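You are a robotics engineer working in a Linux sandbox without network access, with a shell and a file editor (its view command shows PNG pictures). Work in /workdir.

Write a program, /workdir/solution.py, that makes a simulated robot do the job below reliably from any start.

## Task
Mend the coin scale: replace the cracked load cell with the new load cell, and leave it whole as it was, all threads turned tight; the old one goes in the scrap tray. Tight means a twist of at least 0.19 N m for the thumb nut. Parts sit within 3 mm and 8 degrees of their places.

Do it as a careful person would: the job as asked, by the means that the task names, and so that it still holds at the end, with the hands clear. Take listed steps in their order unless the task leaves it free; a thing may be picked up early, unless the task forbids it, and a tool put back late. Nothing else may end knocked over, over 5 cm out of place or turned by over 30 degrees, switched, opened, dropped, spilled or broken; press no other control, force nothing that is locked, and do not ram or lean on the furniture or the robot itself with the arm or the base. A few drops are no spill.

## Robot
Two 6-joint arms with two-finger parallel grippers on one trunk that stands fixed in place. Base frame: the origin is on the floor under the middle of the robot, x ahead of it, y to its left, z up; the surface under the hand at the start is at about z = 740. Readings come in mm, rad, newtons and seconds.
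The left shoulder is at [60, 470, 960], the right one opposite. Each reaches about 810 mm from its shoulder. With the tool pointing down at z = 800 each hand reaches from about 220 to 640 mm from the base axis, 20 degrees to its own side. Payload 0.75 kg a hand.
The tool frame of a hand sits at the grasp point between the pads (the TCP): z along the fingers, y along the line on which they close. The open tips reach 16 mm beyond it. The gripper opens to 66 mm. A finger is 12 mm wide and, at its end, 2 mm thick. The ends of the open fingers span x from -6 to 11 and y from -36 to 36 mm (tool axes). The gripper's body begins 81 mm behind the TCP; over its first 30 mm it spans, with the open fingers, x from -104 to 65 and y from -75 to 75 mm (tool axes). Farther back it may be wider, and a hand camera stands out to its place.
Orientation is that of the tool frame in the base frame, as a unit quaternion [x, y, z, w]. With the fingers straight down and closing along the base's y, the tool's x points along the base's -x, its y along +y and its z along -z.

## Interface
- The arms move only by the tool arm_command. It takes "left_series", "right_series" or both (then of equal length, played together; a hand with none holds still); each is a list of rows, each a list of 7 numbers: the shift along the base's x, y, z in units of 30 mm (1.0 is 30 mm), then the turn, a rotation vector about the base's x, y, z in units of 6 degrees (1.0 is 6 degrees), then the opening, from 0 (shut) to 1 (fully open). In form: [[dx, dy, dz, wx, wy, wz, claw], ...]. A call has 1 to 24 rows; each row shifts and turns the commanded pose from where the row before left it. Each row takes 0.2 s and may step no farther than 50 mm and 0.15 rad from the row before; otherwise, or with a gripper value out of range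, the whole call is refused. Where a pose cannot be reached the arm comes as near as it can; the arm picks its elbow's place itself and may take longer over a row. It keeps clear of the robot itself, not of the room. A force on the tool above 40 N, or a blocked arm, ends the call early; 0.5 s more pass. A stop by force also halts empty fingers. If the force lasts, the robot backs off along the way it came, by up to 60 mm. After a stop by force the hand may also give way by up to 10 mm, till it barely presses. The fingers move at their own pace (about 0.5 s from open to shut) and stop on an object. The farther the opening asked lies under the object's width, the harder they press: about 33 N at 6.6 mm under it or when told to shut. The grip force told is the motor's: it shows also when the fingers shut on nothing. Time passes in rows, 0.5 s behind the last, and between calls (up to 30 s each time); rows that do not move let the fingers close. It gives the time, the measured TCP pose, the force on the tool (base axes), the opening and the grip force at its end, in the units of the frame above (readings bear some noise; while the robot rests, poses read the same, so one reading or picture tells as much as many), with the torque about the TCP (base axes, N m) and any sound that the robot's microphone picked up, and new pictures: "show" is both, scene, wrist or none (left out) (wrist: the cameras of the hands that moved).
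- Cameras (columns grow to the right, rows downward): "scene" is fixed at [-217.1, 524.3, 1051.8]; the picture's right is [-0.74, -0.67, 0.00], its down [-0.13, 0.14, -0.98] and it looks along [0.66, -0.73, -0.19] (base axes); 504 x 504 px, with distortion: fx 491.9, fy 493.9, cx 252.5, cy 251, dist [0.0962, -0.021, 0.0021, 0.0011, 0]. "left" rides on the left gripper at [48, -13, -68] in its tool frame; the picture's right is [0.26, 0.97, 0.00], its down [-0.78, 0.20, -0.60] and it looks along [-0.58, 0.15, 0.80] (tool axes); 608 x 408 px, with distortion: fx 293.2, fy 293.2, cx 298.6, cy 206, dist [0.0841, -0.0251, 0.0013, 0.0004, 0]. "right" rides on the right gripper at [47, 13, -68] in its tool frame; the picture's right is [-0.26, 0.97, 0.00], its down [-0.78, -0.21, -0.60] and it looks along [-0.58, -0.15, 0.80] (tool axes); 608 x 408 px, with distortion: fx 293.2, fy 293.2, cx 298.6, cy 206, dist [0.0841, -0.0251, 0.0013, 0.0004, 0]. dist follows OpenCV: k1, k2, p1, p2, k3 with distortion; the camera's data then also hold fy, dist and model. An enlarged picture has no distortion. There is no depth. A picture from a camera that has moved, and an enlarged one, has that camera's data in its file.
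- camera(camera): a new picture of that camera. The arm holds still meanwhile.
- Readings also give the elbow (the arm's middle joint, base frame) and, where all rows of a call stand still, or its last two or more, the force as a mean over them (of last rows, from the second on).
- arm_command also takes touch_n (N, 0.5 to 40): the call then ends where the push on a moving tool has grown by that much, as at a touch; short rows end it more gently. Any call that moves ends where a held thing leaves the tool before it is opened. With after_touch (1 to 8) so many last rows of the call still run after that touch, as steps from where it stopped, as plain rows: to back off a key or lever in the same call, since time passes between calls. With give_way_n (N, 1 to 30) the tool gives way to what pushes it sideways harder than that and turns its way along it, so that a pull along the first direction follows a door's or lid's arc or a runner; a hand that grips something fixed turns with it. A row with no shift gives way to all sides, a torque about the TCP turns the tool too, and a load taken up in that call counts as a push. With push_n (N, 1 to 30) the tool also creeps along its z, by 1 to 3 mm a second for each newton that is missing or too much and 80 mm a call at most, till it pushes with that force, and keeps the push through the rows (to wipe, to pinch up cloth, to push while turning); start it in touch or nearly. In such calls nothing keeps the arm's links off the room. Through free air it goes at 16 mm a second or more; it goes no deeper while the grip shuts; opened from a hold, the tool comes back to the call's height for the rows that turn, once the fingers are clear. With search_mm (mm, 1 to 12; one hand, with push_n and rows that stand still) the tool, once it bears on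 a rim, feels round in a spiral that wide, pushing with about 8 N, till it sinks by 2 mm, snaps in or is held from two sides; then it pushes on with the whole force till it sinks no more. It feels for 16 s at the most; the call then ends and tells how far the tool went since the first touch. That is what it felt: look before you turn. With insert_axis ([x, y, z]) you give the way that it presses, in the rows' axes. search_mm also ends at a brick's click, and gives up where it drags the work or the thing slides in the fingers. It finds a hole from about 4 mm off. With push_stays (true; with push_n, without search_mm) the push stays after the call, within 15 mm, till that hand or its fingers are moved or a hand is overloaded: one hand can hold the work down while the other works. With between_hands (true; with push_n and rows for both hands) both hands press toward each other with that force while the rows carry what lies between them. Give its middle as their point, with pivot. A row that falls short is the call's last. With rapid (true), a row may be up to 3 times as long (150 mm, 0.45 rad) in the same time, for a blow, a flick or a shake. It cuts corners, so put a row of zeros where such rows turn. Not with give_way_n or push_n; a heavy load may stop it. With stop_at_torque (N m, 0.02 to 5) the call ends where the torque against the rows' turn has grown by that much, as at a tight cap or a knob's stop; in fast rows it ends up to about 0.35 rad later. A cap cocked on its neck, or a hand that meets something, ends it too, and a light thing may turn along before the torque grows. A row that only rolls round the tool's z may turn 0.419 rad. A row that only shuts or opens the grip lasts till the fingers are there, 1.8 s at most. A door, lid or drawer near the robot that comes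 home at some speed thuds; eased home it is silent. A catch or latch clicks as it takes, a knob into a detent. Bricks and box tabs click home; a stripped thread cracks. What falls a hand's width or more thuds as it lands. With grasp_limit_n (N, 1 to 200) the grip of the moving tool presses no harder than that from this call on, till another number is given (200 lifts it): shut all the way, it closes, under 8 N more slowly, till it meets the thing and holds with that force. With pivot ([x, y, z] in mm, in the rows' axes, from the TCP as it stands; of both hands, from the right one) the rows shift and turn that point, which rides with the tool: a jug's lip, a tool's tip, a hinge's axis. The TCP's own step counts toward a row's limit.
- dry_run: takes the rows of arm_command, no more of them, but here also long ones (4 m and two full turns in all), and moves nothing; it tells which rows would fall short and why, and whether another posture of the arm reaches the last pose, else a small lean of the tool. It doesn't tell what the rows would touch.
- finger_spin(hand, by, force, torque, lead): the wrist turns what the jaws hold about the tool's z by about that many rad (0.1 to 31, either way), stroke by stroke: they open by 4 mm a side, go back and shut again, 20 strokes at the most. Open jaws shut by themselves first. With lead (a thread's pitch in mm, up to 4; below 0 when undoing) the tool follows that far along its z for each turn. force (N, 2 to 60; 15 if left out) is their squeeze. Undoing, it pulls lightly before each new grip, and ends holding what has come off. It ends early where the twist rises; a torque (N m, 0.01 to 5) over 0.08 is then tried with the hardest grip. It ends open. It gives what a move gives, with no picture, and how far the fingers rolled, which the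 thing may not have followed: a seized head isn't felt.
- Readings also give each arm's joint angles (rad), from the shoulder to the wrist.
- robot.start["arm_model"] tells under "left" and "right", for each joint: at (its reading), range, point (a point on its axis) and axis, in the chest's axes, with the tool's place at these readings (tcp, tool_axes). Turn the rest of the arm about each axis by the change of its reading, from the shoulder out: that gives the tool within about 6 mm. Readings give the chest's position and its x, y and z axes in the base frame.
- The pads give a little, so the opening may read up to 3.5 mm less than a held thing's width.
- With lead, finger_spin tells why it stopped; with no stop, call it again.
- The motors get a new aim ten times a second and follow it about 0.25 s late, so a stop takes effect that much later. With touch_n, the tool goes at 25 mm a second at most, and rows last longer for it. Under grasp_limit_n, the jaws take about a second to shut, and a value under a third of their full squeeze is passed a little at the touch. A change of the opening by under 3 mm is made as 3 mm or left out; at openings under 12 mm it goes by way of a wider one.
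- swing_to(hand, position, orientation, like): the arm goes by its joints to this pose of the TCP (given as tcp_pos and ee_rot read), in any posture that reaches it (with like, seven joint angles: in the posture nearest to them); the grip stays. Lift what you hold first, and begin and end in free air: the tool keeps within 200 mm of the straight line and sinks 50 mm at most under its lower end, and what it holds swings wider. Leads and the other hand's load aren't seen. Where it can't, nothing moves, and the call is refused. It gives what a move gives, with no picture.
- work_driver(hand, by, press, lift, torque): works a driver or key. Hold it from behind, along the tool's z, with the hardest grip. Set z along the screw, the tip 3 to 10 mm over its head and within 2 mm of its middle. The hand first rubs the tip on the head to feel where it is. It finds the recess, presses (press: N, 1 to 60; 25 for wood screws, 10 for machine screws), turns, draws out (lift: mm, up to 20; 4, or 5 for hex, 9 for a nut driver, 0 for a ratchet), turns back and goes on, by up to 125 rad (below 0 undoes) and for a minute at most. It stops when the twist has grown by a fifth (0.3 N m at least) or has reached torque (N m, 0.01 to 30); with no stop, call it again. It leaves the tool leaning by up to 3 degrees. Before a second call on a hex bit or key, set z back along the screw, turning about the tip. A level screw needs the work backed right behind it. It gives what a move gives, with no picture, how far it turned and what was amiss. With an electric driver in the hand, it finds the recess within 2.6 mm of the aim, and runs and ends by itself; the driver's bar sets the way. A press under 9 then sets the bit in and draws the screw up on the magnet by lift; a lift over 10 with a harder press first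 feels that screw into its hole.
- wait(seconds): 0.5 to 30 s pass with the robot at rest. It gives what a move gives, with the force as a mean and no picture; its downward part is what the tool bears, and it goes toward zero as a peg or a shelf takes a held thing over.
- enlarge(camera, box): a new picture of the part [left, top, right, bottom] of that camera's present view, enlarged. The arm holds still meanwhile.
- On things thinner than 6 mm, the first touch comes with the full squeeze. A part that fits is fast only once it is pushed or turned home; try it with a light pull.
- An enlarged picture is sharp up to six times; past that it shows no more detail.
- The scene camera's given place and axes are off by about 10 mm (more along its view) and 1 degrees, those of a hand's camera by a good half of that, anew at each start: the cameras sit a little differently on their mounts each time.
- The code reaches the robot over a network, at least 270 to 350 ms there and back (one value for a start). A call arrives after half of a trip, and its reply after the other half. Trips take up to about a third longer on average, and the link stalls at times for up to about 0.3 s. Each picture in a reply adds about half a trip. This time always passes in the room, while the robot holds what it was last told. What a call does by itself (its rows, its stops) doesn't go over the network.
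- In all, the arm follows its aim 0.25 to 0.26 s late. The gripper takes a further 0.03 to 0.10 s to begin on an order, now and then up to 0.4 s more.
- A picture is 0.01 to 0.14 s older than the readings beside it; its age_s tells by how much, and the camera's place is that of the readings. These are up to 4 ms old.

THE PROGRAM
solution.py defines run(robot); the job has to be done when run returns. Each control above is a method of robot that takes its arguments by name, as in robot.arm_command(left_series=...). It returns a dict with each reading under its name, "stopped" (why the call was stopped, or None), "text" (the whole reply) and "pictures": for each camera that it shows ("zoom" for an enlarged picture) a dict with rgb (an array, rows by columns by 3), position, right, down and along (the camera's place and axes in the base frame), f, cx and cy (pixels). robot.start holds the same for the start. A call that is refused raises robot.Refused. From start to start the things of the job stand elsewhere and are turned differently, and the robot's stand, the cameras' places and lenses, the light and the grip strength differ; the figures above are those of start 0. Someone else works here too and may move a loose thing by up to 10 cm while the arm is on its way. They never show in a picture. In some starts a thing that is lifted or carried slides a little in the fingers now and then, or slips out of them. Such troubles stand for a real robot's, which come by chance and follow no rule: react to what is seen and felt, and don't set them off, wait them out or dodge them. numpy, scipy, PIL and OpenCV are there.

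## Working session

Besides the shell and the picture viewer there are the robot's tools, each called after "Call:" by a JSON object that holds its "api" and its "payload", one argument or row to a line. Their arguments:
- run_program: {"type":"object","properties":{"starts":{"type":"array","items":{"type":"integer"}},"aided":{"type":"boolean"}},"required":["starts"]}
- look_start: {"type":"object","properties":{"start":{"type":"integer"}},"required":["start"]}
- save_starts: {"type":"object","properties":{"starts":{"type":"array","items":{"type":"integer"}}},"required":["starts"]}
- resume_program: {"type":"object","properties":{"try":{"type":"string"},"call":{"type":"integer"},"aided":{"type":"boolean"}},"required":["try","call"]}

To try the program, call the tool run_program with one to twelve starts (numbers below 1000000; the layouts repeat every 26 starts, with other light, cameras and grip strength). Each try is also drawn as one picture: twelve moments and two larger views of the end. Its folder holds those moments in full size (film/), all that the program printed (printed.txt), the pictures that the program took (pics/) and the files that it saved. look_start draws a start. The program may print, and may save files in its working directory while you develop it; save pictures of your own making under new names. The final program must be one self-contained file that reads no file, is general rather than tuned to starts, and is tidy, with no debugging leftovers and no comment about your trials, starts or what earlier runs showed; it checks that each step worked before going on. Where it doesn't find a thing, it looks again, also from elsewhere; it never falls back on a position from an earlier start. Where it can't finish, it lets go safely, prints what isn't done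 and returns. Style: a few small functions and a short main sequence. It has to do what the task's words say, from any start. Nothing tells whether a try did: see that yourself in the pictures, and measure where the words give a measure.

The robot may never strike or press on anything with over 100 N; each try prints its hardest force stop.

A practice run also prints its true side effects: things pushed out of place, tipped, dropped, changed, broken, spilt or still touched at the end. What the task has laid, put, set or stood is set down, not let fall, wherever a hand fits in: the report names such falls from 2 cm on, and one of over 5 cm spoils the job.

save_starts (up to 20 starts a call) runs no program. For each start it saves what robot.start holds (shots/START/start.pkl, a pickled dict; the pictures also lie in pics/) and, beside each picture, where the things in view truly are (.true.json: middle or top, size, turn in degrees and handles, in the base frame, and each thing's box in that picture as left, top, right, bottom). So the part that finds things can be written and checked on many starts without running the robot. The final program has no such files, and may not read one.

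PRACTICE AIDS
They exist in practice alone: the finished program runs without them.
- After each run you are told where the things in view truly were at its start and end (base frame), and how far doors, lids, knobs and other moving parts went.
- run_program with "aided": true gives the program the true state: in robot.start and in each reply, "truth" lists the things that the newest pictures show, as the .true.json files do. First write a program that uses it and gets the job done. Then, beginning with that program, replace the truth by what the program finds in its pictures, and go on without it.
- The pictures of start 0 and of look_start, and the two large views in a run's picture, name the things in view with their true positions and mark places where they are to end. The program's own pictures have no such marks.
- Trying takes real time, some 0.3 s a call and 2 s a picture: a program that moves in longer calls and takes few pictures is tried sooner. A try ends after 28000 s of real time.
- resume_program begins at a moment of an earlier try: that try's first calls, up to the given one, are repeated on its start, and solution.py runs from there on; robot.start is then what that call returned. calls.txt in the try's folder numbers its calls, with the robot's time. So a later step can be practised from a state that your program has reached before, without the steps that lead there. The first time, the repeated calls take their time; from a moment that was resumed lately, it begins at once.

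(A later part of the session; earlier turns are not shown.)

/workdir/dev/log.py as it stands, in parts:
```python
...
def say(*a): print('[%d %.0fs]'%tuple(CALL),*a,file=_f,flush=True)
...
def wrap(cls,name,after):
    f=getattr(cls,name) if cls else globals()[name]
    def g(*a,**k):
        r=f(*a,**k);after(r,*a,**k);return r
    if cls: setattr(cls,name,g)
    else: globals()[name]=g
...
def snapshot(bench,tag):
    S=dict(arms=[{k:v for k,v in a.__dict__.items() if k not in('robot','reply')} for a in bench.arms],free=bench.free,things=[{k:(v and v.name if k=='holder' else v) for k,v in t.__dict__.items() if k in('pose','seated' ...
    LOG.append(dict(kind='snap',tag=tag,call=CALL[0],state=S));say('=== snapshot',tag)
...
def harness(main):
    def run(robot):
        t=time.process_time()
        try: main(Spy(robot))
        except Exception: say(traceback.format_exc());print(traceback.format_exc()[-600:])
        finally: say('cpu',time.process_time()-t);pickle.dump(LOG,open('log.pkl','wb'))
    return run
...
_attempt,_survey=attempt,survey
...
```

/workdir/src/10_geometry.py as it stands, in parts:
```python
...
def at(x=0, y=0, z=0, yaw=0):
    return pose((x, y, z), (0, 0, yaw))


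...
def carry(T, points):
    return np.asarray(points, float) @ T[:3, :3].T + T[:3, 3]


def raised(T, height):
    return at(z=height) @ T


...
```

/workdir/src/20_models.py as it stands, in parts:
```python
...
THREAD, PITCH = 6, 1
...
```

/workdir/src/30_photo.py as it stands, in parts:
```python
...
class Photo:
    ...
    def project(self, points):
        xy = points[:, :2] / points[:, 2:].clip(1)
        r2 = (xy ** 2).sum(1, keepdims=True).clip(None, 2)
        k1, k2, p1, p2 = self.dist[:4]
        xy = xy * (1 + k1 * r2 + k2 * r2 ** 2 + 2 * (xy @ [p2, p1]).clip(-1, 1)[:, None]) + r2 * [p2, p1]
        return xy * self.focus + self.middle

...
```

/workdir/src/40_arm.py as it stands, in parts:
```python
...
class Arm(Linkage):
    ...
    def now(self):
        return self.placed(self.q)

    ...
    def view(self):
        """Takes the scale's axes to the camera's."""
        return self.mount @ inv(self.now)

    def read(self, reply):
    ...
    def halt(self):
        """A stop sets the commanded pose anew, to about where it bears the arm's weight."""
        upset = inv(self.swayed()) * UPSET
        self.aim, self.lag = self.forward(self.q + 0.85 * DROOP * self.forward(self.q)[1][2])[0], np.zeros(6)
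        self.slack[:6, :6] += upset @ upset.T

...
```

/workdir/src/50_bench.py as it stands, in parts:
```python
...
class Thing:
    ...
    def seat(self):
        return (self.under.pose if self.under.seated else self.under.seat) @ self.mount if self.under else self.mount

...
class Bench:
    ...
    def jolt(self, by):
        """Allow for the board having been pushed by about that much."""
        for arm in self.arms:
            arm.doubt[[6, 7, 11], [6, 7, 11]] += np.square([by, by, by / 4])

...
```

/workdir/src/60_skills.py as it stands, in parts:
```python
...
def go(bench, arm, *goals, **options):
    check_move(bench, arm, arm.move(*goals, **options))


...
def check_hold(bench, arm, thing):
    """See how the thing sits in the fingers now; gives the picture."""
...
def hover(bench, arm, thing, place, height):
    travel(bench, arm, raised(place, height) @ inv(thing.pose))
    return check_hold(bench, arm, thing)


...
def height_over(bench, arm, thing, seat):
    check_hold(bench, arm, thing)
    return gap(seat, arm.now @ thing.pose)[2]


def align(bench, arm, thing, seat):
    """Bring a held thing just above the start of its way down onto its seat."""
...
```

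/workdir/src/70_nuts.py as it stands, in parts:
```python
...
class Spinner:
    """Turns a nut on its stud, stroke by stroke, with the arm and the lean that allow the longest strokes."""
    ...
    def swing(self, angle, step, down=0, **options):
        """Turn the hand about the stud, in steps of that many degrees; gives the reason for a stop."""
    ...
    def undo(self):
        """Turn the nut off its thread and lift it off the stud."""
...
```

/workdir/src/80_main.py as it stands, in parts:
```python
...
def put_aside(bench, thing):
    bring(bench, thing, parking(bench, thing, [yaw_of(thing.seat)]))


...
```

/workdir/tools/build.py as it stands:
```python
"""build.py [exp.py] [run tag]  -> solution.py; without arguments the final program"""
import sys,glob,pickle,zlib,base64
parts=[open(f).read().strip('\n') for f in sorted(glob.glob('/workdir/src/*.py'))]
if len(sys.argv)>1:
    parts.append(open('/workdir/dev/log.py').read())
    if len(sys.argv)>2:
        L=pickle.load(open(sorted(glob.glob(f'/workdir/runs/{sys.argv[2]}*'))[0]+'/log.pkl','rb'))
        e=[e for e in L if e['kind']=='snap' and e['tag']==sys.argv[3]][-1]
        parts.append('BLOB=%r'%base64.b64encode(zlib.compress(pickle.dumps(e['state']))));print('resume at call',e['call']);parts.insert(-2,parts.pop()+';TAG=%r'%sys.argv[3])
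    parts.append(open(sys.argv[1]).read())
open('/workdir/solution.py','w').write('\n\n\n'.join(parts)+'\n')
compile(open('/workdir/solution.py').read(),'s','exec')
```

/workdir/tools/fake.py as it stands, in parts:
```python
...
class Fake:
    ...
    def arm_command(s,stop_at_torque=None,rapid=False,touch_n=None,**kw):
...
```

View /workdir/tmp/a.png

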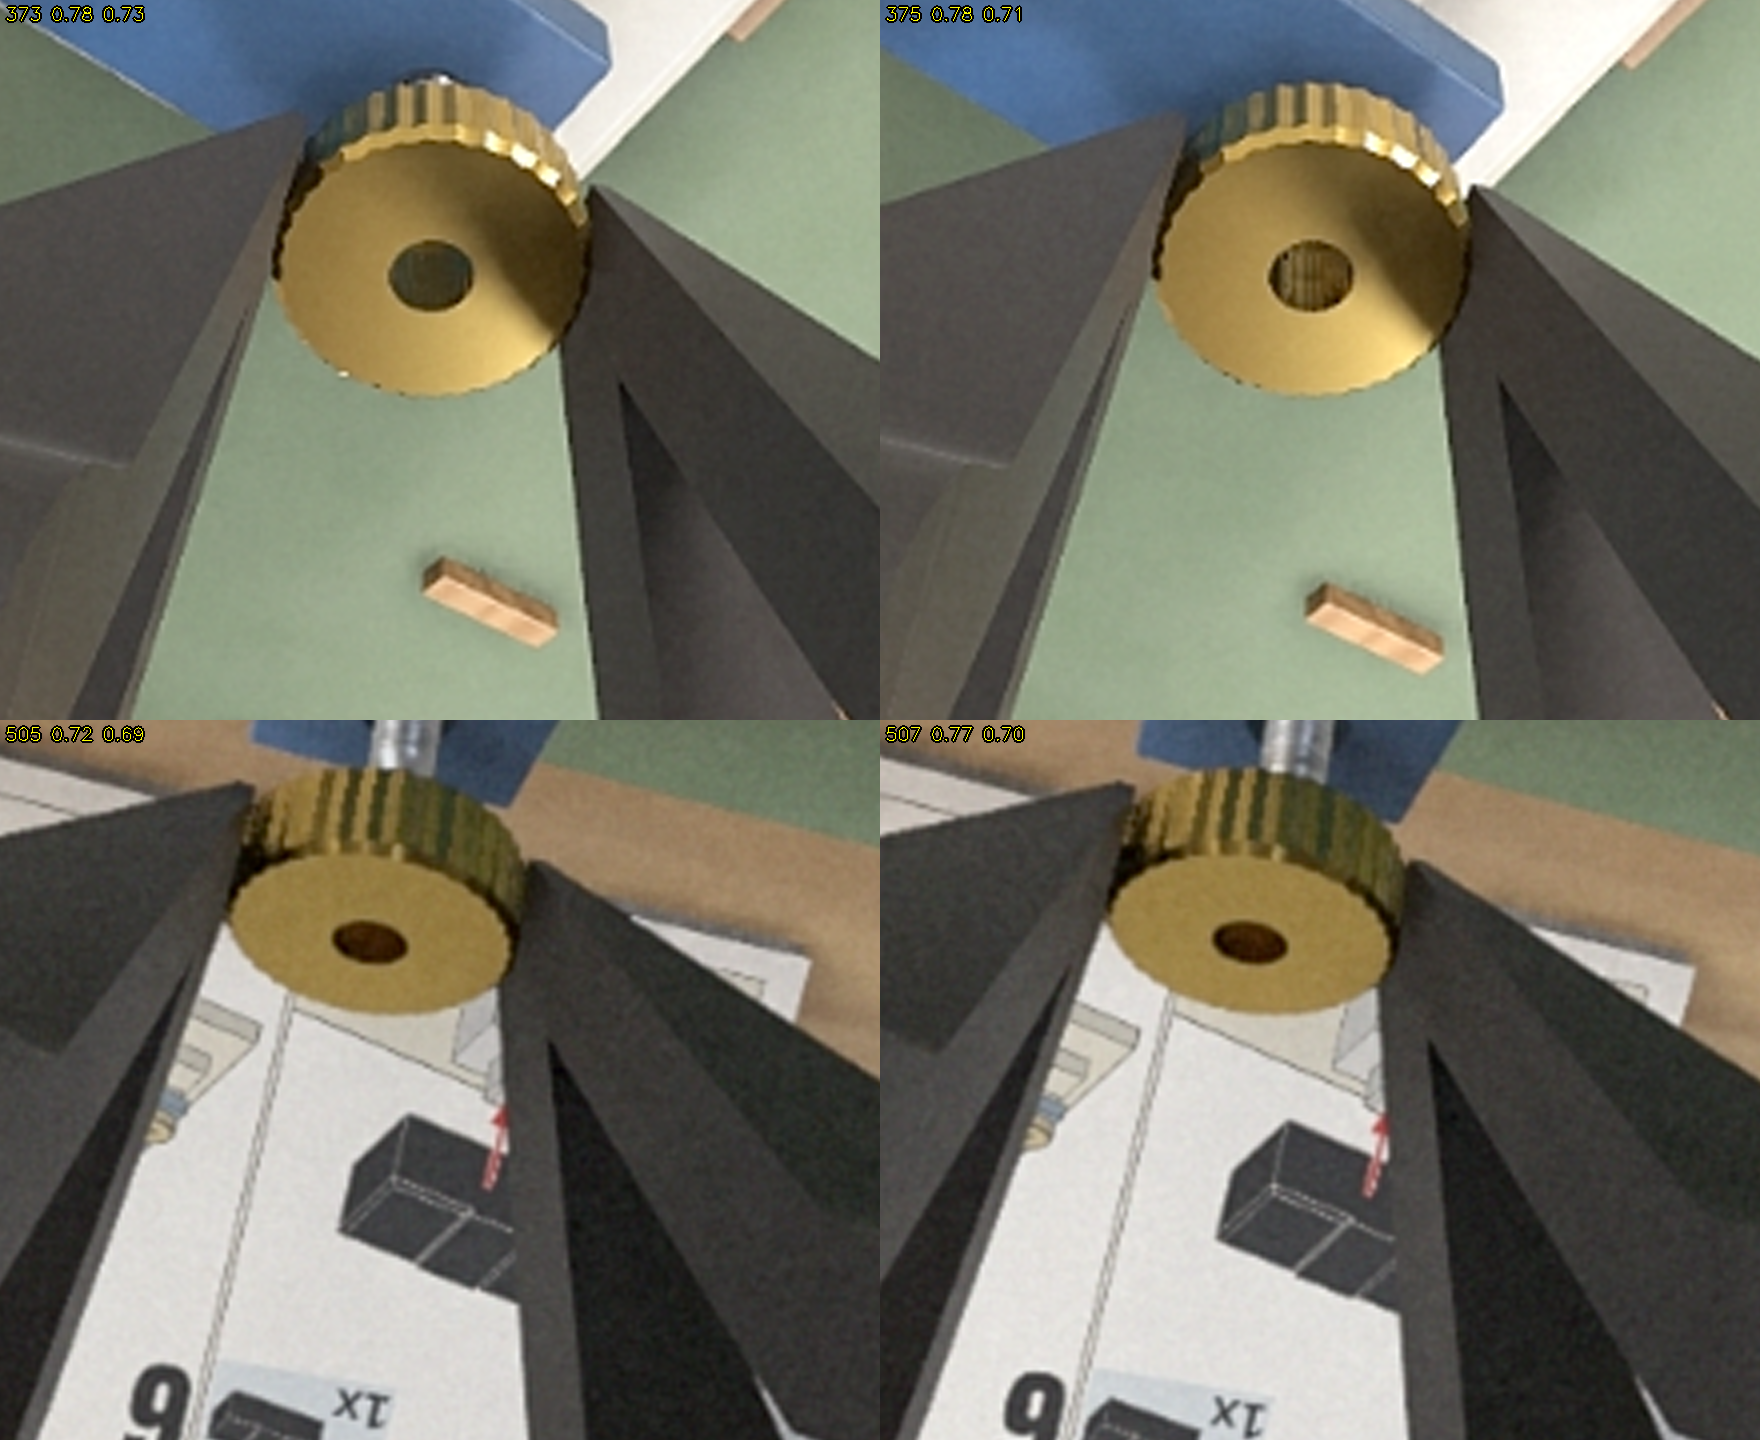

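```bash
cd /workdir; grep -l "search_mm" runs/*/log.txt runs/*/calls.txt runs/*/printed.txt exp/* old/*/* 2>/dev/null | head -20; grep -h "search_mm" runs/*/log.txt runs/*/printed.txt 2>/dev/null | cut -c1-420 | head -20; grep -c enlarge runs/004_start0/calls.txt runs/005_start13/calls.txt runs/008_start39/calls.txt runs/010_start39/calls.txt; ls runs/008_start39/pics | grep -i zoom | head -5; cat $(ls runs/008_start39/pics/*zoom*.json | head -1); ls runs
```

```text
runs/004_start0/calls.txt:9
runs/005_start13/calls.txt:12
runs/008_start39/calls.txt:44
runs/010_start39/calls.txt:28
005_zoom.json
005_zoom.png
008_zoom.json
008_zoom.png
012_zoom.json
{"position": [318.8, 317.5, 985.4], "right": [0.965, 0.2459, 0.0921], "down": [0.2199, -0.9484, 0.2284], "along": [0.1435, -0.2002, -0.9692], "f": 594.3, "cx": 293.7, "cy": 212.9, "age_s": 0.028}002_start1
004_start0
005_start13
006_start13
007_start39
008_start39
009_start39
010_start39
011_start0
011_start3
011_start6
012_start13
013_start13
014_start13
015_start13
016_start13
017_start13
018_start0
018_start13
018_start2
018_start6
019_start0
019_start1
019_start13
019_start14
019_start2
019_start22
019_start3
019_start6
020_start40
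020_start41
020_start42
020_start43
020_start44
020_start45
020_start46
020_start47
020_start48
020_start49
020_start50
020_start51
021_start44
022_start44
023_start44
024_start41
024_start43
024_start44
024_start46
025_start52
025_start53
025_start54
025_start55
025_start56
025_start57
025_start58
025_start59
025_start60
025_start61
025_start62
025_start63
```

```bash
cd /workdir; grep -rl "search_mm\|push_n" --include=*.py --include=*.txt . | head -20; ls runs/008_start39/pics | head -12; cat runs/008_start39/pics/004_left.json; echo; python3 -c "
import cv2;print(cv2.imread('runs/008_start39/pics/005_zoom.png').shape)"; grep -n enlarge exp/*.py | head; head -12 runs/008_start39/calls.txt | cut -c1-200
```

```text
000_left.json
000_left.png
000_right.json
000_right.png
000_scene.json
000_scene.png
004_left.json
004_left.png
005_zoom.json
005_zoom.png
007_left.json
007_left.png
{"position": [318.8, 317.5, 985.4], "right": [0.9649, 0.246, 0.0922], "down": [0.22, -0.9484, 0.2286], "along": [0.1437, -0.2004, -0.9692], "f": 293.2, "cx": 298.6, "cy": 206.0, "fy": 293.2, "dist": [0.0841, -0.0251, 0.0013, 0.0004, 0], "model": "radial", "age_s": 0.033}
(410, 608, 3)
exp/lib0.py:26:    e=dict(tag=tag,hand=a.n,p=a.p,R=a.R,q=a.q,w=a.w,pic=r['pictures'][a.n],truth=r.get('truth'),zooms=[a.r.enlarge(camera=a.n,box=list(b))['pictures']['zoom'] for b in boxes])
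exp/lib1.py:58:    e=dict(tag=tag,hand=a.n,T=a.T,q=a.q,w=a.w,F=a.F,aim=a.aim,pic=r['pictures'][a.n],truth=r.get('truth'),zooms=[a.r.enlarge(camera=a.n,box=list(b))['pictures']['zoom'] for b in boxes])
1 3.6 s arm_command
2 5.5 s arm_command
3 5.9 s camera
4 6.5 s enlarge
5 8.7 s arm_command
6 9.1 s camera
7 9.7 s enlarge
8 11.9 s arm_command
9 12.2 s camera
10 12.8 s enlarge
11 15.1 s arm_command
12 15.5 s camera
```

```bash
cd /workdir; cat > exp/e13.py <<'EOF'
def zoom(bench,arm,nut,tag,k=4):
    T=arm.mount@nut.pose if nut.holder else arm.view@nut.pose
    ph=arm.last;c=ph.project(carry(T,[(0,0,8)]))[0];h=ph.size/k/2;c=np.clip(c,h,ph.size-h)
    arm.robot.enlarge(camera=arm.name,box=[int(v) for v in np.r_[c-h,c+h]])
    LOG.append(dict(kind='zoom',call=CALL[0],look=ph.call,tag=tag,T=T,view=arm.view,mount=arm.mount,width=arm.width,seat=nut.seat,held=bool(nut.holder)))
def _keep(r,arm): arm.last=r
wrap(Arm,'photo',_keep)
NM=[0]
def _m2(r,s,photo):
    NM[0]+=1
    if NM[0]%3==1: zoom(s.bench,s.arm,s.nut,'stud')
wrap(Spinner,'measure',_m2)
def main(robot):
    bench=Bench(robot);_survey(bench)
    put_aside(bench,bench.scoop);put_aside(bench,bench.carrier)
    nut=bench.nuts[1];sp=Spinner(bench,nut);arm=sp.arm;sp.undo();zoom(bench,arm,nut,'lifted')
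    start=sp.middle+sp.span/2;seat=nut.seat@at(0,0,THREAD,start)
    hover(bench,arm,nut,seat,nut.depth+14);zoom(bench,arm,nut,'hover')
    for a in bench.arms: a.__dict__.pop('last',None)
    snapshot(bench,'s3')
    for k,(x,y) in enumerate([(0,0),(3,0),(0,3),(-3,0),(0,-3),(3,3),(-3,-3),(3,-3),(-3,3)]):
        say('TRIAL',k,x,y)
        align(bench,arm,nut,at(x,y,1.5)@seat);height_over(bench,arm,nut,seat);zoom(bench,arm,nut,'above %d'%k)
        t=CALL[1]
        arm.read(robot.arm_command(**{arm.name+'_series':[[0,0,0,0,0,0,0]]*2},push_n=6 if k%2 else 4,search_mm=6,insert_axis=[0,0,-1]))
        say('SEARCH %.1fs'%(CALL[1]-t),' | '.join(l for l in arm.reply['text'].split('\n') if not l.startswith(('left_','right_','chest','clock'))),'F',arm.force,'M',arm.moment)
        arm.halt();bench.jolt(0.5)
        height_over(bench,arm,nut,seat);zoom(bench,arm,nut,'after %d'%k)
        for n in range(4):
            z=arm.now[2,3];go(bench,arm,raised(arm.now,10),pace=6,free=False)
            say('ROSE %.1f'%(arm.now[2,3]-z))
            if arm.now[2,3]-z>5: break
            sp.yaw=start;nut.pose,keep=raised(nut.seat,THREAD),nut.pose;sp.swing(-5,8,0);sp.swing(25,8,0);nut.pose=keep
        else: return
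        check_hold(bench,arm,nut)
run=harness(main)
EOF
python3 tools/build.py exp/e13.py; cat tools/fakes.sh; sed -n 1,200p tools/fake.py | cut -c1-220
```

```text
#!/bin/bash
cd /workdir; export OMP_NUM_THREADS=1 OPENBLAS_NUM_THREADS=1
printf '%s\n' "$@" | timeout 570 xargs -P2 -n1 python3 tools/fake.py 2>&1 | sed 's/array//g;s/np.float64//g;s/  */ /g' | grep -v '^$'
"""fake.py START... : runs solution.py against a kinematic stand-in with stubbed vision (logic check only)
EV=slipK (K-th lift), move ; REST=index into UPRIGHT+TOPPLED+ON_END"""
import sys,os,pickle,glob,json,types,numpy as np
os.makedirs('/workdir/tmp/fake',exist_ok=True);os.chdir('/workdir/tmp/fake')
exec(compile(open('/workdir/solution.py').read(),'solution.py','exec'))
EV=os.environ.get('EV','');rng=np.random.default_rng(int(os.environ.get('SEED',0)));ALL=UPRIGHT+TOPPLED+ON_END
class Refused(Exception): pass
def overlap(p,o,m): return (p.min(0)<o.max(0)+m).all() and (o.min(0)<p.max(0)+m).all()
GAPS=[];LAST=[time.time()]
def flat(t,P):
    old=t.pose;t.pose=P;M=P@t.middle;M=nudged(M,np.r_[0,0,0,t.slant(2)]);t.pose=old
    h=t.size[2]/2 if abs(M[2,2])>0.9 else t.size[0]/2 if t.shape is NUT else np.abs(M[2,:3])@t.size/2
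    return M@inv(t.middle),M[2,3]-h
def ik(a,T):
    x,y,z=carry(T,(0,0,-a.hand))-a.shoulder[:3,3];A,B=a.upper,a.fore;c=(x*x+y*y+z*z-A*A-B*B)/(2*A*B)
    if c>1: print('UNREACHABLE',CALL[0])
    bend=np.arccos(min(c,1));yaw,pitch=np.arctan2(y,x),np.arctan2(np.hypot(x,y),z)-np.arctan2(B*np.sin(bend),A+B*np.cos(bend))
    M=(at(yaw=np.degrees(yaw))@pose(turn=(0,np.degrees(pitch+bend),0))).T@T
    return np.array([yaw,pitch,bend,np.arctan2(M[1,2],M[0,2]),np.arccos(M[2,2]),np.arctan2(M[2,1],-M[2,0])])
class Fake:
    hit=None
    Refused=Refused
    def __init__(s,n):
        s.start=pickle.load(open(f'/workdir/shots/{n}/start.pkl','rb'));s.r={k:v for k,v in s.start.items() if k!='pictures'};T={}
        for f in glob.glob(f'/workdir/shots/{n}/pics/*.true.json'):
            for t in json.load(open(f))['things']: T[t['name']]=t
        s.o=np.r_[T['coin scale base']['centre'][:2],749];s.b=Bench(s);t=T['new load cell']
        s.b.new.pose=at(*(np.array(t['centre'])-s.o)[:2],0,t['yaw']+90);s.b.tray.pose=at(-115,-250);s.b.new.lost=s.b.tray.lost=False;s.b.carrier.under=s.b.scoop.under=None;s.b.carrier.mount=s.b.carrier.pose;s.b.scoop.mou
        s.turns={};s.cmd={};s.lifts=0
        for a in s.b.arms: a.base=at(*-s.o);s.cmd[a.name]=nudged(a.aim,rng.normal(0,[1.5,1.5,2,.3,.3,.4])-[0,0,3,0,0,0]);a.w=66;a.g=1+rng.normal(0,0.2,6);a.dg=1+rng.normal(0,0.08,6)
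        for t in s.b.nuts: t.turns=0;t.on=True
    def floor(s,t,P):
        if norm(gap(t.seat,P)[:2])<5: return t.seat[2,3]+(0 if t not in s.b.nuts else min(t.turns,6))
        return 4 if norm(gap(s.b.tray.pose,P@t.middle)[:2])<40 else 0
    def somewhere(s,t,xy,rest):
        for k in range(999):
            P=at(*(xy+rng.normal(0,15+k/3,2)),0,rng.uniform(0,360))@t.resting([rest])[0];pts=carry(P,t.shape.points)
            if pts[:,0].min()>-185 and pts[:,0].max()<90 and not any(sh.holds(carry(inv(Q),pts),float(os.environ.get('GAP',12))) for sh,Q in s.b.obstacles([t])): return P
    def arm_command(s,stop_at_torque=None,rapid=False,touch_n=None,**kw):
        stop=None;GAPS.append(time.time()-LAST[0]);LAST[0]=time.time()
        for a in s.b.arms:
            rows=kw.get(a.name+'_series')
            if rows is None: continue
            assert 1<=len(rows)<=24
            noise=np.r_[rng.normal(0,0.5,3),0,0,0];jn=rng.normal(0,SCATTER);Fz=1.0
            for r in rows:
                r=np.array(r);k=3 if rapid else 1;s.r['clock']+=0.2
                assert norm(r[:3])*30<=50*k and norm(r[3:6])*6<=8.594*k and 0<=r[6]<=1,r
                s.cmd[a.name]=nudged(s.cmd[a.name],np.r_[r[:3]*30,r[3:6]*6]);aim=ik(a,nudged(s.cmd[a.name],noise))+jn;lev=a.forward(aim)[1][2]
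                c=aim-DROOP*lev*a.dg;band=(PLAY+DRAG*abs(lev))*a.g;before=a.now;a.q=np.clip(a.q,c-band,c+band)
                if (a.q<a.limits[:,0]).any() or (a.q>a.limits[:,1]).any(): print('LIMIT',a.name,a.q,s.r['clock']);sys.exit()
                want=r[6]*66;held=s.b.load(a)
                if held and want>held[0].width:
                    t=held[0];t.holder=None;P,low=flat(t,a.now@t.pose);f=s.floor(t,P)
                    if low-f>3: print('FALL',t.name,low-f)
                    t.pose=raised(P,f-low);held=[]
                    if t in s.b.nuts and f>50: t.pose[:2,3]=t.seat[:2,3]
                if not held and want<a.w:
                    for t in sorted(s.b.things[:-1],key=lambda t:-t.size[0]):
                        G=inv(t.pose)@a.now;p=carry(G,[(0,0,12),(0,0,15)]);w=t.across(G)
                        if not t.holder and want<w<a.w and t.shape.holds(p,1): t.pose,t.holder,t.width=inv(G),a,w;t.pose=t.squared();held=[t];t.z0=a.now[2,3];t.up=False;break
                a.w=held[0].width-0.6 if held else want
                for t in held:
                    P=a.now@t.pose
                    if t in s.b.nuts and norm(gap(t.seat,P)[:2])<5 and P[2,3]<67.5:
                        d=yaw_of(a.now@inv(before))/360;t.turns=min(6.0,t.turns+d)
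                        if d<0 and stop_at_torque and t.turns<-stop_at_torque/3: stop='torque';t.turns-=d
                    f=s.floor(t,P);low=flat(t,P)[1]
                    if low<f or (t in s.b.nuts and t.turns<5.9): a.q=ik(a,inv(a.base)@raised(a.now,f-low));Fz=2+f-low
                    if not t.up and a.now[2,3]>t.z0+14:
                        t.up=True;s.lifts+=1
                        if f'slip{s.lifts},' in EV+',':
                            P=a.now@t.pose;t.holder=None;t.pose=s.somewhere(t,P[:2,3],ALL[int(os.environ.get('REST',0))]);a.w=0;stop='slipped';print('SLIP',t.name,t.pose[:2,3].round())
                if os.environ.get('HIT'):
                    pts=carry(a.now,np.vstack([fingers(round(max(a.w,1))).points,PALM.points]+[carry(t.pose,t.shape.points[norm(t.shape.points[:,:2],axis=1)>5]) for t in held]))
                    for nm,sh,Q in [('base',BASE,SAME),('behind',BEHIND,SAME)]+[(t.name,t.shape,t.pose) for t in s.b.lying()]:
                        if (nm=='behind' or overlap(pts,carry(Q,sh.points),0)) and sh.holds(carry(inv(Q),pts),-2.0) and s.hit!=(nm,CALL[0]): s.hit=nm,CALL[0];print('HIT',nm,CALL[0],[t.name for t in held])
                    if over_ground(pts).min()<-3: print('HIT ground',CALL[0])
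                if stop:
                    s.cmd[a.name]=a.forward(a.q+0.85*DROOP*lev+rng.normal(0,UPSET*0.7))[0];break
            s.r[a.name+'_contact_force']=[0,0,Fz]
            T=a.forward(a.q)[0];s.r[a.name+'_tcp_pos']=T[:3,3];s.r[a.name+'_ee_rot']=Rotation.from_matrix(T[:3,:3]).as_quat()
            q=np.zeros(7);q[JOINTS]=(a.q-KINK+rng.normal(0,0.0005,6))*np.where(np.array(AXES)==2,-a.side,1);s.r[a.name+'_joint angles']=q;s.r[a.name+'_gripper_width']=a.w
        s.r['clock']+=0.85
        if 'move' in EV and not hasattr(s,'moved') and s.lifts>=6 and any(norm(gap(a.now,s.b.new.pose)[:3])<150 for a in s.b.arms):
            s.moved=1;s.b.new.pose=s.somewhere(s.b.new,s.b.new.pose[:2,3]+rng.normal(0,50,2),ALL[0]);print('MOVED',s6(s.b.new.pose).round())
        return dict(s.r,stopped=stop,text='')
    def camera(s,camera): s.r['clock']+=0.9;return dict(s.r,pictures={camera:None},text='')
class Photo:
    def __init__(s,p): pass
def twin(t): return F.b.things[B[0].things.index(t)]
def true(t): return t.holder.now@t.pose if t.holder else t.pose
def spot(b,arm,photo,t,guess,spread,reach=0):
    P=true(twin(t));P=inv(arm.now)@P if t.holder else P
    if t.shape is NUT: P=P@at(yaw=yaw_of(inv(P)@guess))
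    ok=norm(gap(P,guess)[:3])<3+3*max(spread[:3]) and norm(gap(P,guess)[3:])<25
    if ok: t.pose=P
    say('  spot',t.name,ok);return ok
def discover(t,sights,spot,radius,turns=0):
    P=true(twin(t));ok=norm(P[:2,3]-spot)<radius
    if ok: t.pose=P@at(yaw=np.degrees(np.arctan2(-P[2,0],P[2,1]))) if t.shape is NUT else P
    say('  discover',t.name,ok);return ok
B=[None]
def chart(b,arm,photo): b.free[2:-4,2:-2]=True
def calibrate_camera(arm): arm.mount=np.eye(4);return True
def find_scale(b,arm): B[0]=b;arm.base=at(*-F.o);return True
Bench.spot,Bench.chart,Bench.sight_scale=spot,chart,lambda *a:True
for n in map(int,sys.argv[1:]):
    rng=np.random.default_rng(n+100*int(os.environ.get('SEED',0)));_f=open(f'log_{n}.txt','w');F=Fake(n);t0=time.time();run(F)
    good=all(norm(gap(t.seat,true(t))[:3+3*(t.shape is not NUT)])<4 for t in F.b.things[1:-1]) and in_tray(F.b,F.b.old)
    print(n,'OK' if good else [(t.name.split()[-1],true(t)[:3,3].round(),round(yaw_of(true(t)))) for t in F.b.things],'%.0fs'%F.r['clock'],'calls',CALL[0],'cpu %.0f max %.0f'%(time.time()-t0,max(GAPS)),[round(t.turns,2) 
```

Call:
{"api": "run_program", "payload": {
  "starts": [54,60,61,63,56,55]
}}

```text
start 54: the program ran to its end; ended at 264 s after 125 calls; force stops 0; side effects: none; picture: runs/026_start54/film.png
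truly, at the start (base frame, mm): new load cell middle [494.0, 94.0, 765.0], turned -79.0 degrees; clamp plate middle [508.0, -48.0, 803.0], turned -90.0 degrees; scoop carrier middle [508.0, -145.0, 809.0], turned -90.0 degrees; coin scoop middle [508.0, -145.0, 825.0], turned -90.0 degrees; thumb nut middle [480.0, -48.0, 814.0], turned -90.0 degrees; thumb nut middle [536.0, -48.0, 814.0], turned -90.0 degrees; cracked load cell middle [508.0, -93.0, 793.0], turned -90.0 degrees; scrap top [393.0, -370.0, 753.0], turned -90.0 degrees; scrap tray middle [393.0, -370.0, 764.0], turned -90.0 degrees; repair job board middle [463.0, -120.0, 747.0], turned -90.0 degrees; coin scale base middle [508.0, -120.0, 783.0], turned -90.0 degrees
truly, at the end (base frame, mm): new load cell middle [494.0, 94.0, 765.0], turned -79.0 degrees; clamp plate middle [508.0, -48.0, 804.0], turned -90.0 degrees; scoop carrier middle [506.0, -281.0, 759.0], turned -90.0 degrees; coin scoop middle [375.0, -183.0, 762.0], turned -90.0 degrees; thumb nut middle [480.0, -48.0, 814.0], turned -90.0 degrees; thumb nut middle [536.0, -48.0, 819.0], turned -19.0 degrees; cracked load cell middle [508.0, -93.0, 793.0], turned -90.0 degrees; scrap top [393.0, -370.0, 753.0], turned -90.0 degrees; coin scale base middle [508.0, -120.0, 783.0], turned -90.0 degrees; repair job board middle [463.0, -120.0, 747.0], turned -90.0 degrees; leaflet middle [770.0, -132.0, 873.0], turned -92.0 degrees; scrap tray middle [393.0, -370.0, 764.0], turned -90.0 degrees; brush sleeve middle [641.0, 175.0, 567.0], turned -90.0 degrees; goods board middle [621.0, 175.0, 554.0], turned -90.0 degrees; scale carton middle [721.0, 175.0, 569.0], turned -90.0 degrees
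717, in main
    nut=bench.nuts[1];sp=Spinner(bench,nut);arm=sp.arm;sp.undo();zoom(bench,arm,nut,'lifted')
                                                       ~~~~~~~^^
  File "solution.py", line 1423, in undo
    self.regrip(self.middle - self.span / 2)
    ~~~~~~~~~~~^^^^^^^^^^^^^^^^^^^^^^^^^^^^^
  File "solution.py", line 1404, in regrip
    self.arm.trim(self.hand(start), 1.6, 2)
    ~~~~~~~~~~~~~^^^^^^^^^^^^^^^^^^^^^^^^^^
  File "solution.py", line 653, in trim
    raise Trouble(f'the {self.name} hand cannot get to its place')
<run_path>.Trouble: the right hand cannot get to its place

start 60: the program ran to its end; ended at 573 s after 272 calls; force stops 0; side effects: ls nut1 is still touched; picture: runs/026_start60/film.png
truly, at the start (base frame, mm): new load cell middle [450.0, 160.0, 765.0], turned 87.0 degrees; clamp plate middle [458.0, 2.0, 803.0], turned -90.0 degrees; coin scoop middle [458.0, -95.0, 825.0], turned -90.0 degrees; thumb nut middle [430.0, 2.0, 814.0], turned -90.0 degrees; thumb nut middle [486.0, 2.0, 814.0], turned -90.0 degrees; cracked load cell middle [458.0, -43.0, 793.0], turned -90.0 degrees; scrap top [343.0, -320.0, 753.0], turned -90.0 degrees; scrap tray middle [343.0, -320.0, 764.0], turned -90.0 degrees; coin scale base middle [458.0, -70.0, 783.0], turned -90.0 degrees; repair job board middle [413.0, -70.0, 747.0], turned -90.0 degrees; leaflet middle [697.0, -94.0, 873.0], turned -90.0 degrees; duster middle [718.0, -398.0, 761.0], its own corners [[657.0, -425.0, 741.0], [623.0, -349.0, 744.0], [732.0, -449.0, 782.0], [773.0, -482.0, 741.0]], 21% lying open
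truly, at the end (base frame, mm): new load cell middle [447.0, 161.0, 765.0], turned 88.0 degrees; clamp plate middle [455.0, 4.0, 803.0], turned -89.0 degrees; scoop carrier middle [452.0, -349.0, 759.0], turned -90.0 degrees; coin scoop middle [461.0, -255.0, 762.0], turned -90.0 degrees; thumb nut middle [427.0, 4.0, 814.0], turned -89.0 degrees; thumb nut middle [489.0, 13.0, 817.0], turned 97.0 degrees; cracked load cell middle [456.0, -41.0, 793.0], turned -89.0 degrees; scrap top [342.0, -319.0, 753.0], turned -90.0 degrees; coin scale base middle [455.0, -68.0, 783.0], turned -89.0 degrees; repair job board middle [411.0, -69.0, 747.0], turned -90.0 degrees; leaflet middle [697.0, -94.0, 873.0], turned -90.0 degrees; scrap tray middle [342.0, -319.0, 764.0], turned -90.0 degrees

start 61: the program ran to its end; ended at 377 s after 166 calls; force stops 0; side effects: ls nut1 is still touched; picture: runs/026_start61/film.png
truly, at the start (base frame, mm): new load cell middle [402.0, 184.0, 765.0], turned 163.0 degrees; clamp plate middle [458.0, 52.0, 803.0], turned -90.0 degrees; scoop carrier middle [458.0, -45.0, 809.0], turned -90.0 degrees; coin scoop middle [458.0, -45.0, 825.0], turned -90.0 degrees; thumb nut middle [430.0, 52.0, 814.0], turned -90.0 degrees; thumb nut middle [486.0, 52.0, 814.0], turned -90.0 degrees; cracked load cell middle [458.0, 7.0, 793.0], turned -90.0 degrees; scrap top [343.0, -270.0, 753.0], turned -90.0 degrees; coin scale base middle [458.0, -20.0, 783.0], turned -90.0 degrees; repair job board middle [413.0, -20.0, 747.0], turned -90.0 degrees; scrap tray middle [343.0, -270.0, 764.0], turned -90.0 degrees; leaflet middle [680.0, 53.0, 873.0], turned -88.0 degrees
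truly, at the end (base frame, mm): new load cell middle [396.0, 187.0, 765.0], turned 163.0 degrees; clamp plate middle [452.0, 56.0, 804.0], turned -89.0 degrees; scoop carrier middle [453.0, -296.0, 759.0], turned -89.0 degrees; coin scoop middle [457.0, -201.0, 762.0], turned -89.0 degrees; thumb nut middle [423.0, 55.0, 814.0], turned -89.0 degrees; thumb nut middle [488.0, 54.0, 820.0], turned 5.0 degrees; cracked load cell middle [452.0, 11.0, 793.0], turned -89.0 degrees; coin scale base middle [453.0, -16.0, 783.0], turned -89.0 degrees; repair job board middle [408.0, -17.0, 747.0], turned -90.0 degrees; leaflet middle [680.0, 53.0, 873.0], turned -88.0 degrees; scrap tray middle [340.0, -268.0, 764.0], turned -90.0 degrees

start 63: the program ran to its end; ended at 143 s after 67 calls; force stops 0; side effects: none; picture: runs/026_start63/film.png
truly, at the start (base frame, mm): new load cell middle [422.0, 205.0, 765.0], turned -155.0 degrees; clamp plate middle [458.0, 52.0, 803.0], turned -90.0 degrees; scoop carrier middle [458.0, -45.0, 809.0], turned -90.0 degrees; coin scoop middle [458.0, -45.0, 825.0], turned -90.0 degrees; thumb nut middle [430.0, 52.0, 814.0], turned -90.0 degrees; thumb nut middle [486.0, 52.0, 814.0], turned -90.0 degrees; cracked load cell middle [458.0, 7.0, 793.0], turned -90.0 degrees; scrap top [343.0, -270.0, 753.0], turned -90.0 degrees; coin scale base middle [458.0, -20.0, 783.0], turned -90.0 degrees; repair job board middle [413.0, -20.0, 747.0], turned -90.0 degrees; scrap tray middle [343.0, -270.0, 764.0], turned -90.0 degrees
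truly, at the end (base frame, mm): new load cell middle [422.0, 205.0, 765.0], turned -155.0 degrees; clamp plate middle [458.0, 52.0, 803.0], turned -90.0 degrees; scoop carrier middle [452.0, -300.0, 759.0], turned -89.0 degrees; coin scoop middle [461.0, -206.0, 762.0], turned -90.0 degrees; thumb nut middle [430.0, 52.0, 814.0], turned -90.0 degrees; thumb nut middle [486.0, 52.0, 814.0], turned -90.0 degrees; cracked load cell middle [458.0, 7.0, 793.0], turned -90.0 degrees; scrap top [343.0, -270.0, 753.0], turned -90.0 degrees; scrap tray middle [343.0, -270.0, 764.0], turned -90.0 degrees; duster middle [718.0, -348.0, 761.0], its own corners [[657.0, -375.0, 741.0], [623.0, -299.0, 744.0], [732.0, -399.0, 782.0], [773.0, -432.0, 741.0]], 21% lying open; coin scale base middle [458.0, -20.0, 783.0], turned -90.0 degrees; repair job board middle [413.0, -20.0, 747.0], turned -90.0 degrees; leaflet middle [731.0, 26.0, 873.0], turned -91.0 degrees
ring
    return put(bench, arm, thing, place)
  File "solution.py", line 1213, in set_down
    lower(bench, arm, thing, place)
    ~~~~~^^^^^^^^^^^^^^^^^^^^^^^^^^
  File "solution.py", line 1206, in lower
    bench.spot_lying(arm, release(bench, arm, thing), thing)
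    ~~~~~~~~~~~~~~~~^^^^^^^^^^^^^^^^^^^^^^^^^^^^^^^^^^^^^^^^
  File "solution.py", line 839, in spot_lying
    thing.lose('does not lie as it did')
    ~~~~~~~~~~^^^^^^^^^^^^^^^^^^^^^^^^^^
  File "solution.py", line 701, in lose
    raise Trouble(f'the {self.name} {why}')
<run_path>.Trouble: the scoop carrier does not lie as it did

start 56: the program ran to its end; ended at 517 s after 257 calls; force stops 0; side effects: ls nut1 is still touched; picture: runs/026_start56/film.png
truly, at the start (base frame, mm): new load cell middle [466.0, 110.0, 765.0], turned -66.0 degrees; clamp plate middle [508.0, -48.0, 803.0], turned -90.0 degrees; scoop carrier middle [508.0, -145.0, 809.0], turned -90.0 degrees; coin scoop middle [508.0, -145.0, 825.0], turned -90.0 degrees; thumb nut middle [480.0, -48.0, 814.0], turned -90.0 degrees; thumb nut middle [536.0, -48.0, 814.0], turned -90.0 degrees; cracked load cell middle [508.0, -93.0, 793.0], turned -90.0 degrees; scrap top [393.0, -370.0, 753.0], turned -90.0 degrees; scrap tray middle [393.0, -370.0, 764.0], turned -90.0 degrees; repair job board middle [463.0, -120.0, 747.0], turned -90.0 degrees; coin scale base middle [508.0, -120.0, 783.0], turned -90.0 degrees; duster middle [768.0, -448.0, 761.0], its own corners [[707.0, -475.0, 741.0], [673.0, -399.0, 744.0], [782.0, -499.0, 782.0], [823.0, -532.0, 741.0]], 21% lying open; leaflet middle [743.0, -81.0, 873.0], turned -91.0 degrees
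truly, at the end (base frame, mm): new load cell middle [466.0, 110.0, 765.0], turned -66.0 degrees; clamp plate middle [507.0, -48.0, 803.0], turned -89.0 degrees; scoop carrier middle [506.0, -279.0, 759.0], turned -90.0 degrees; coin scoop middle [375.0, -159.0, 762.0], turned -90.0 degrees; thumb nut middle [479.0, -48.0, 814.0], turned -90.0 degrees; thumb nut middle [536.0, -61.0, 816.0], turned 177.0 degrees; cracked load cell middle [507.0, -94.0, 793.0], turned -90.0 degrees; scrap top [393.0, -370.0, 753.0], turned -90.0 degrees; coin scale base middle [507.0, -120.0, 783.0], turned -90.0 degrees; repair job board middle [463.0, -120.0, 747.0], turned -90.0 degrees; leaflet middle [743.0, -81.0, 873.0], turned -91.0 degrees; scrap tray middle [393.0, -370.0, 764.0], turned -90.0 degrees; brush sleeve middle [641.0, 175.0, 567.0], turned -90.0 degrees; goods board middle [621.0, 175.0, 554.0], turned -90.0 degrees; scale carton middle [721.0, 175.0, 569.0], turned -90.0 degrees; duster middle [768.0, -448.0, 761.0], its own corners [[707.0, -475.0, 741.0], [673.0, -399.0, 744.0], [782.0, -499.0, 782.0], [823.0, -532.0, 741.0]], 21% lying open

start 55: the program ran to its end; ended at 434 s after 225 calls; force stops 0; side effects: ls nut1 is still touched; picture: runs/026_start55/film.png
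truly, at the start (base frame, mm): new load cell middle [441.0, 256.0, 765.0], turned -151.0 degrees; clamp plate middle [458.0, 102.0, 803.0], turned -90.0 degrees; scoop carrier middle [458.0, 5.0, 809.0], turned -90.0 degrees; coin scoop middle [458.0, 5.0, 825.0], turned -90.0 degrees; thumb nut middle [430.0, 102.0, 814.0], turned -90.0 degrees; thumb nut middle [486.0, 102.0, 814.0], turned -90.0 degrees; cracked load cell middle [458.0, 57.0, 793.0], turned -90.0 degrees; scrap top [343.0, -220.0, 753.0], turned -90.0 degrees; scrap tray middle [343.0, -220.0, 764.0], turned -90.0 degrees; repair job board middle [413.0, 30.0, 747.0], turned -90.0 degrees; coin scale base middle [458.0, 30.0, 783.0], turned -90.0 degrees
truly, at the end (base frame, mm): new load cell middle [441.0, 256.0, 765.0], turned -151.0 degrees; clamp plate middle [458.0, 103.0, 804.0], turned -90.0 degrees; scoop carrier middle [455.0, 189.0, 759.0], turned -90.0 degrees; coin scoop middle [455.0, -154.0, 762.0], turned -91.0 degrees; thumb nut middle [429.0, 102.0, 814.0], turned -90.0 degrees; thumb nut middle [476.0, 107.0, 819.0], turned 15.0 degrees; cracked load cell middle [458.0, 57.0, 793.0], turned -90.0 degrees; scrap top [343.0, -220.0, 753.0], turned -90.0 degrees; coin scale base middle [458.0, 31.0, 783.0], turned -90.0 degrees; repair job board middle [413.0, 30.0, 747.0], turned -90.0 degrees; leaflet middle [712.0, 79.0, 873.0], turned -88.0 degrees; scrap tray middle [343.0, -220.0, 764.0], turned -90.0 degrees; brush sleeve middle [591.0, 325.0, 567.0], turned -90.0 degrees; goods board middle [571.0, 325.0, 554.0], turned -90.0 degrees; scale carton middle [671.0, 325.0, 569.0], turned -90.0 degrees
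```

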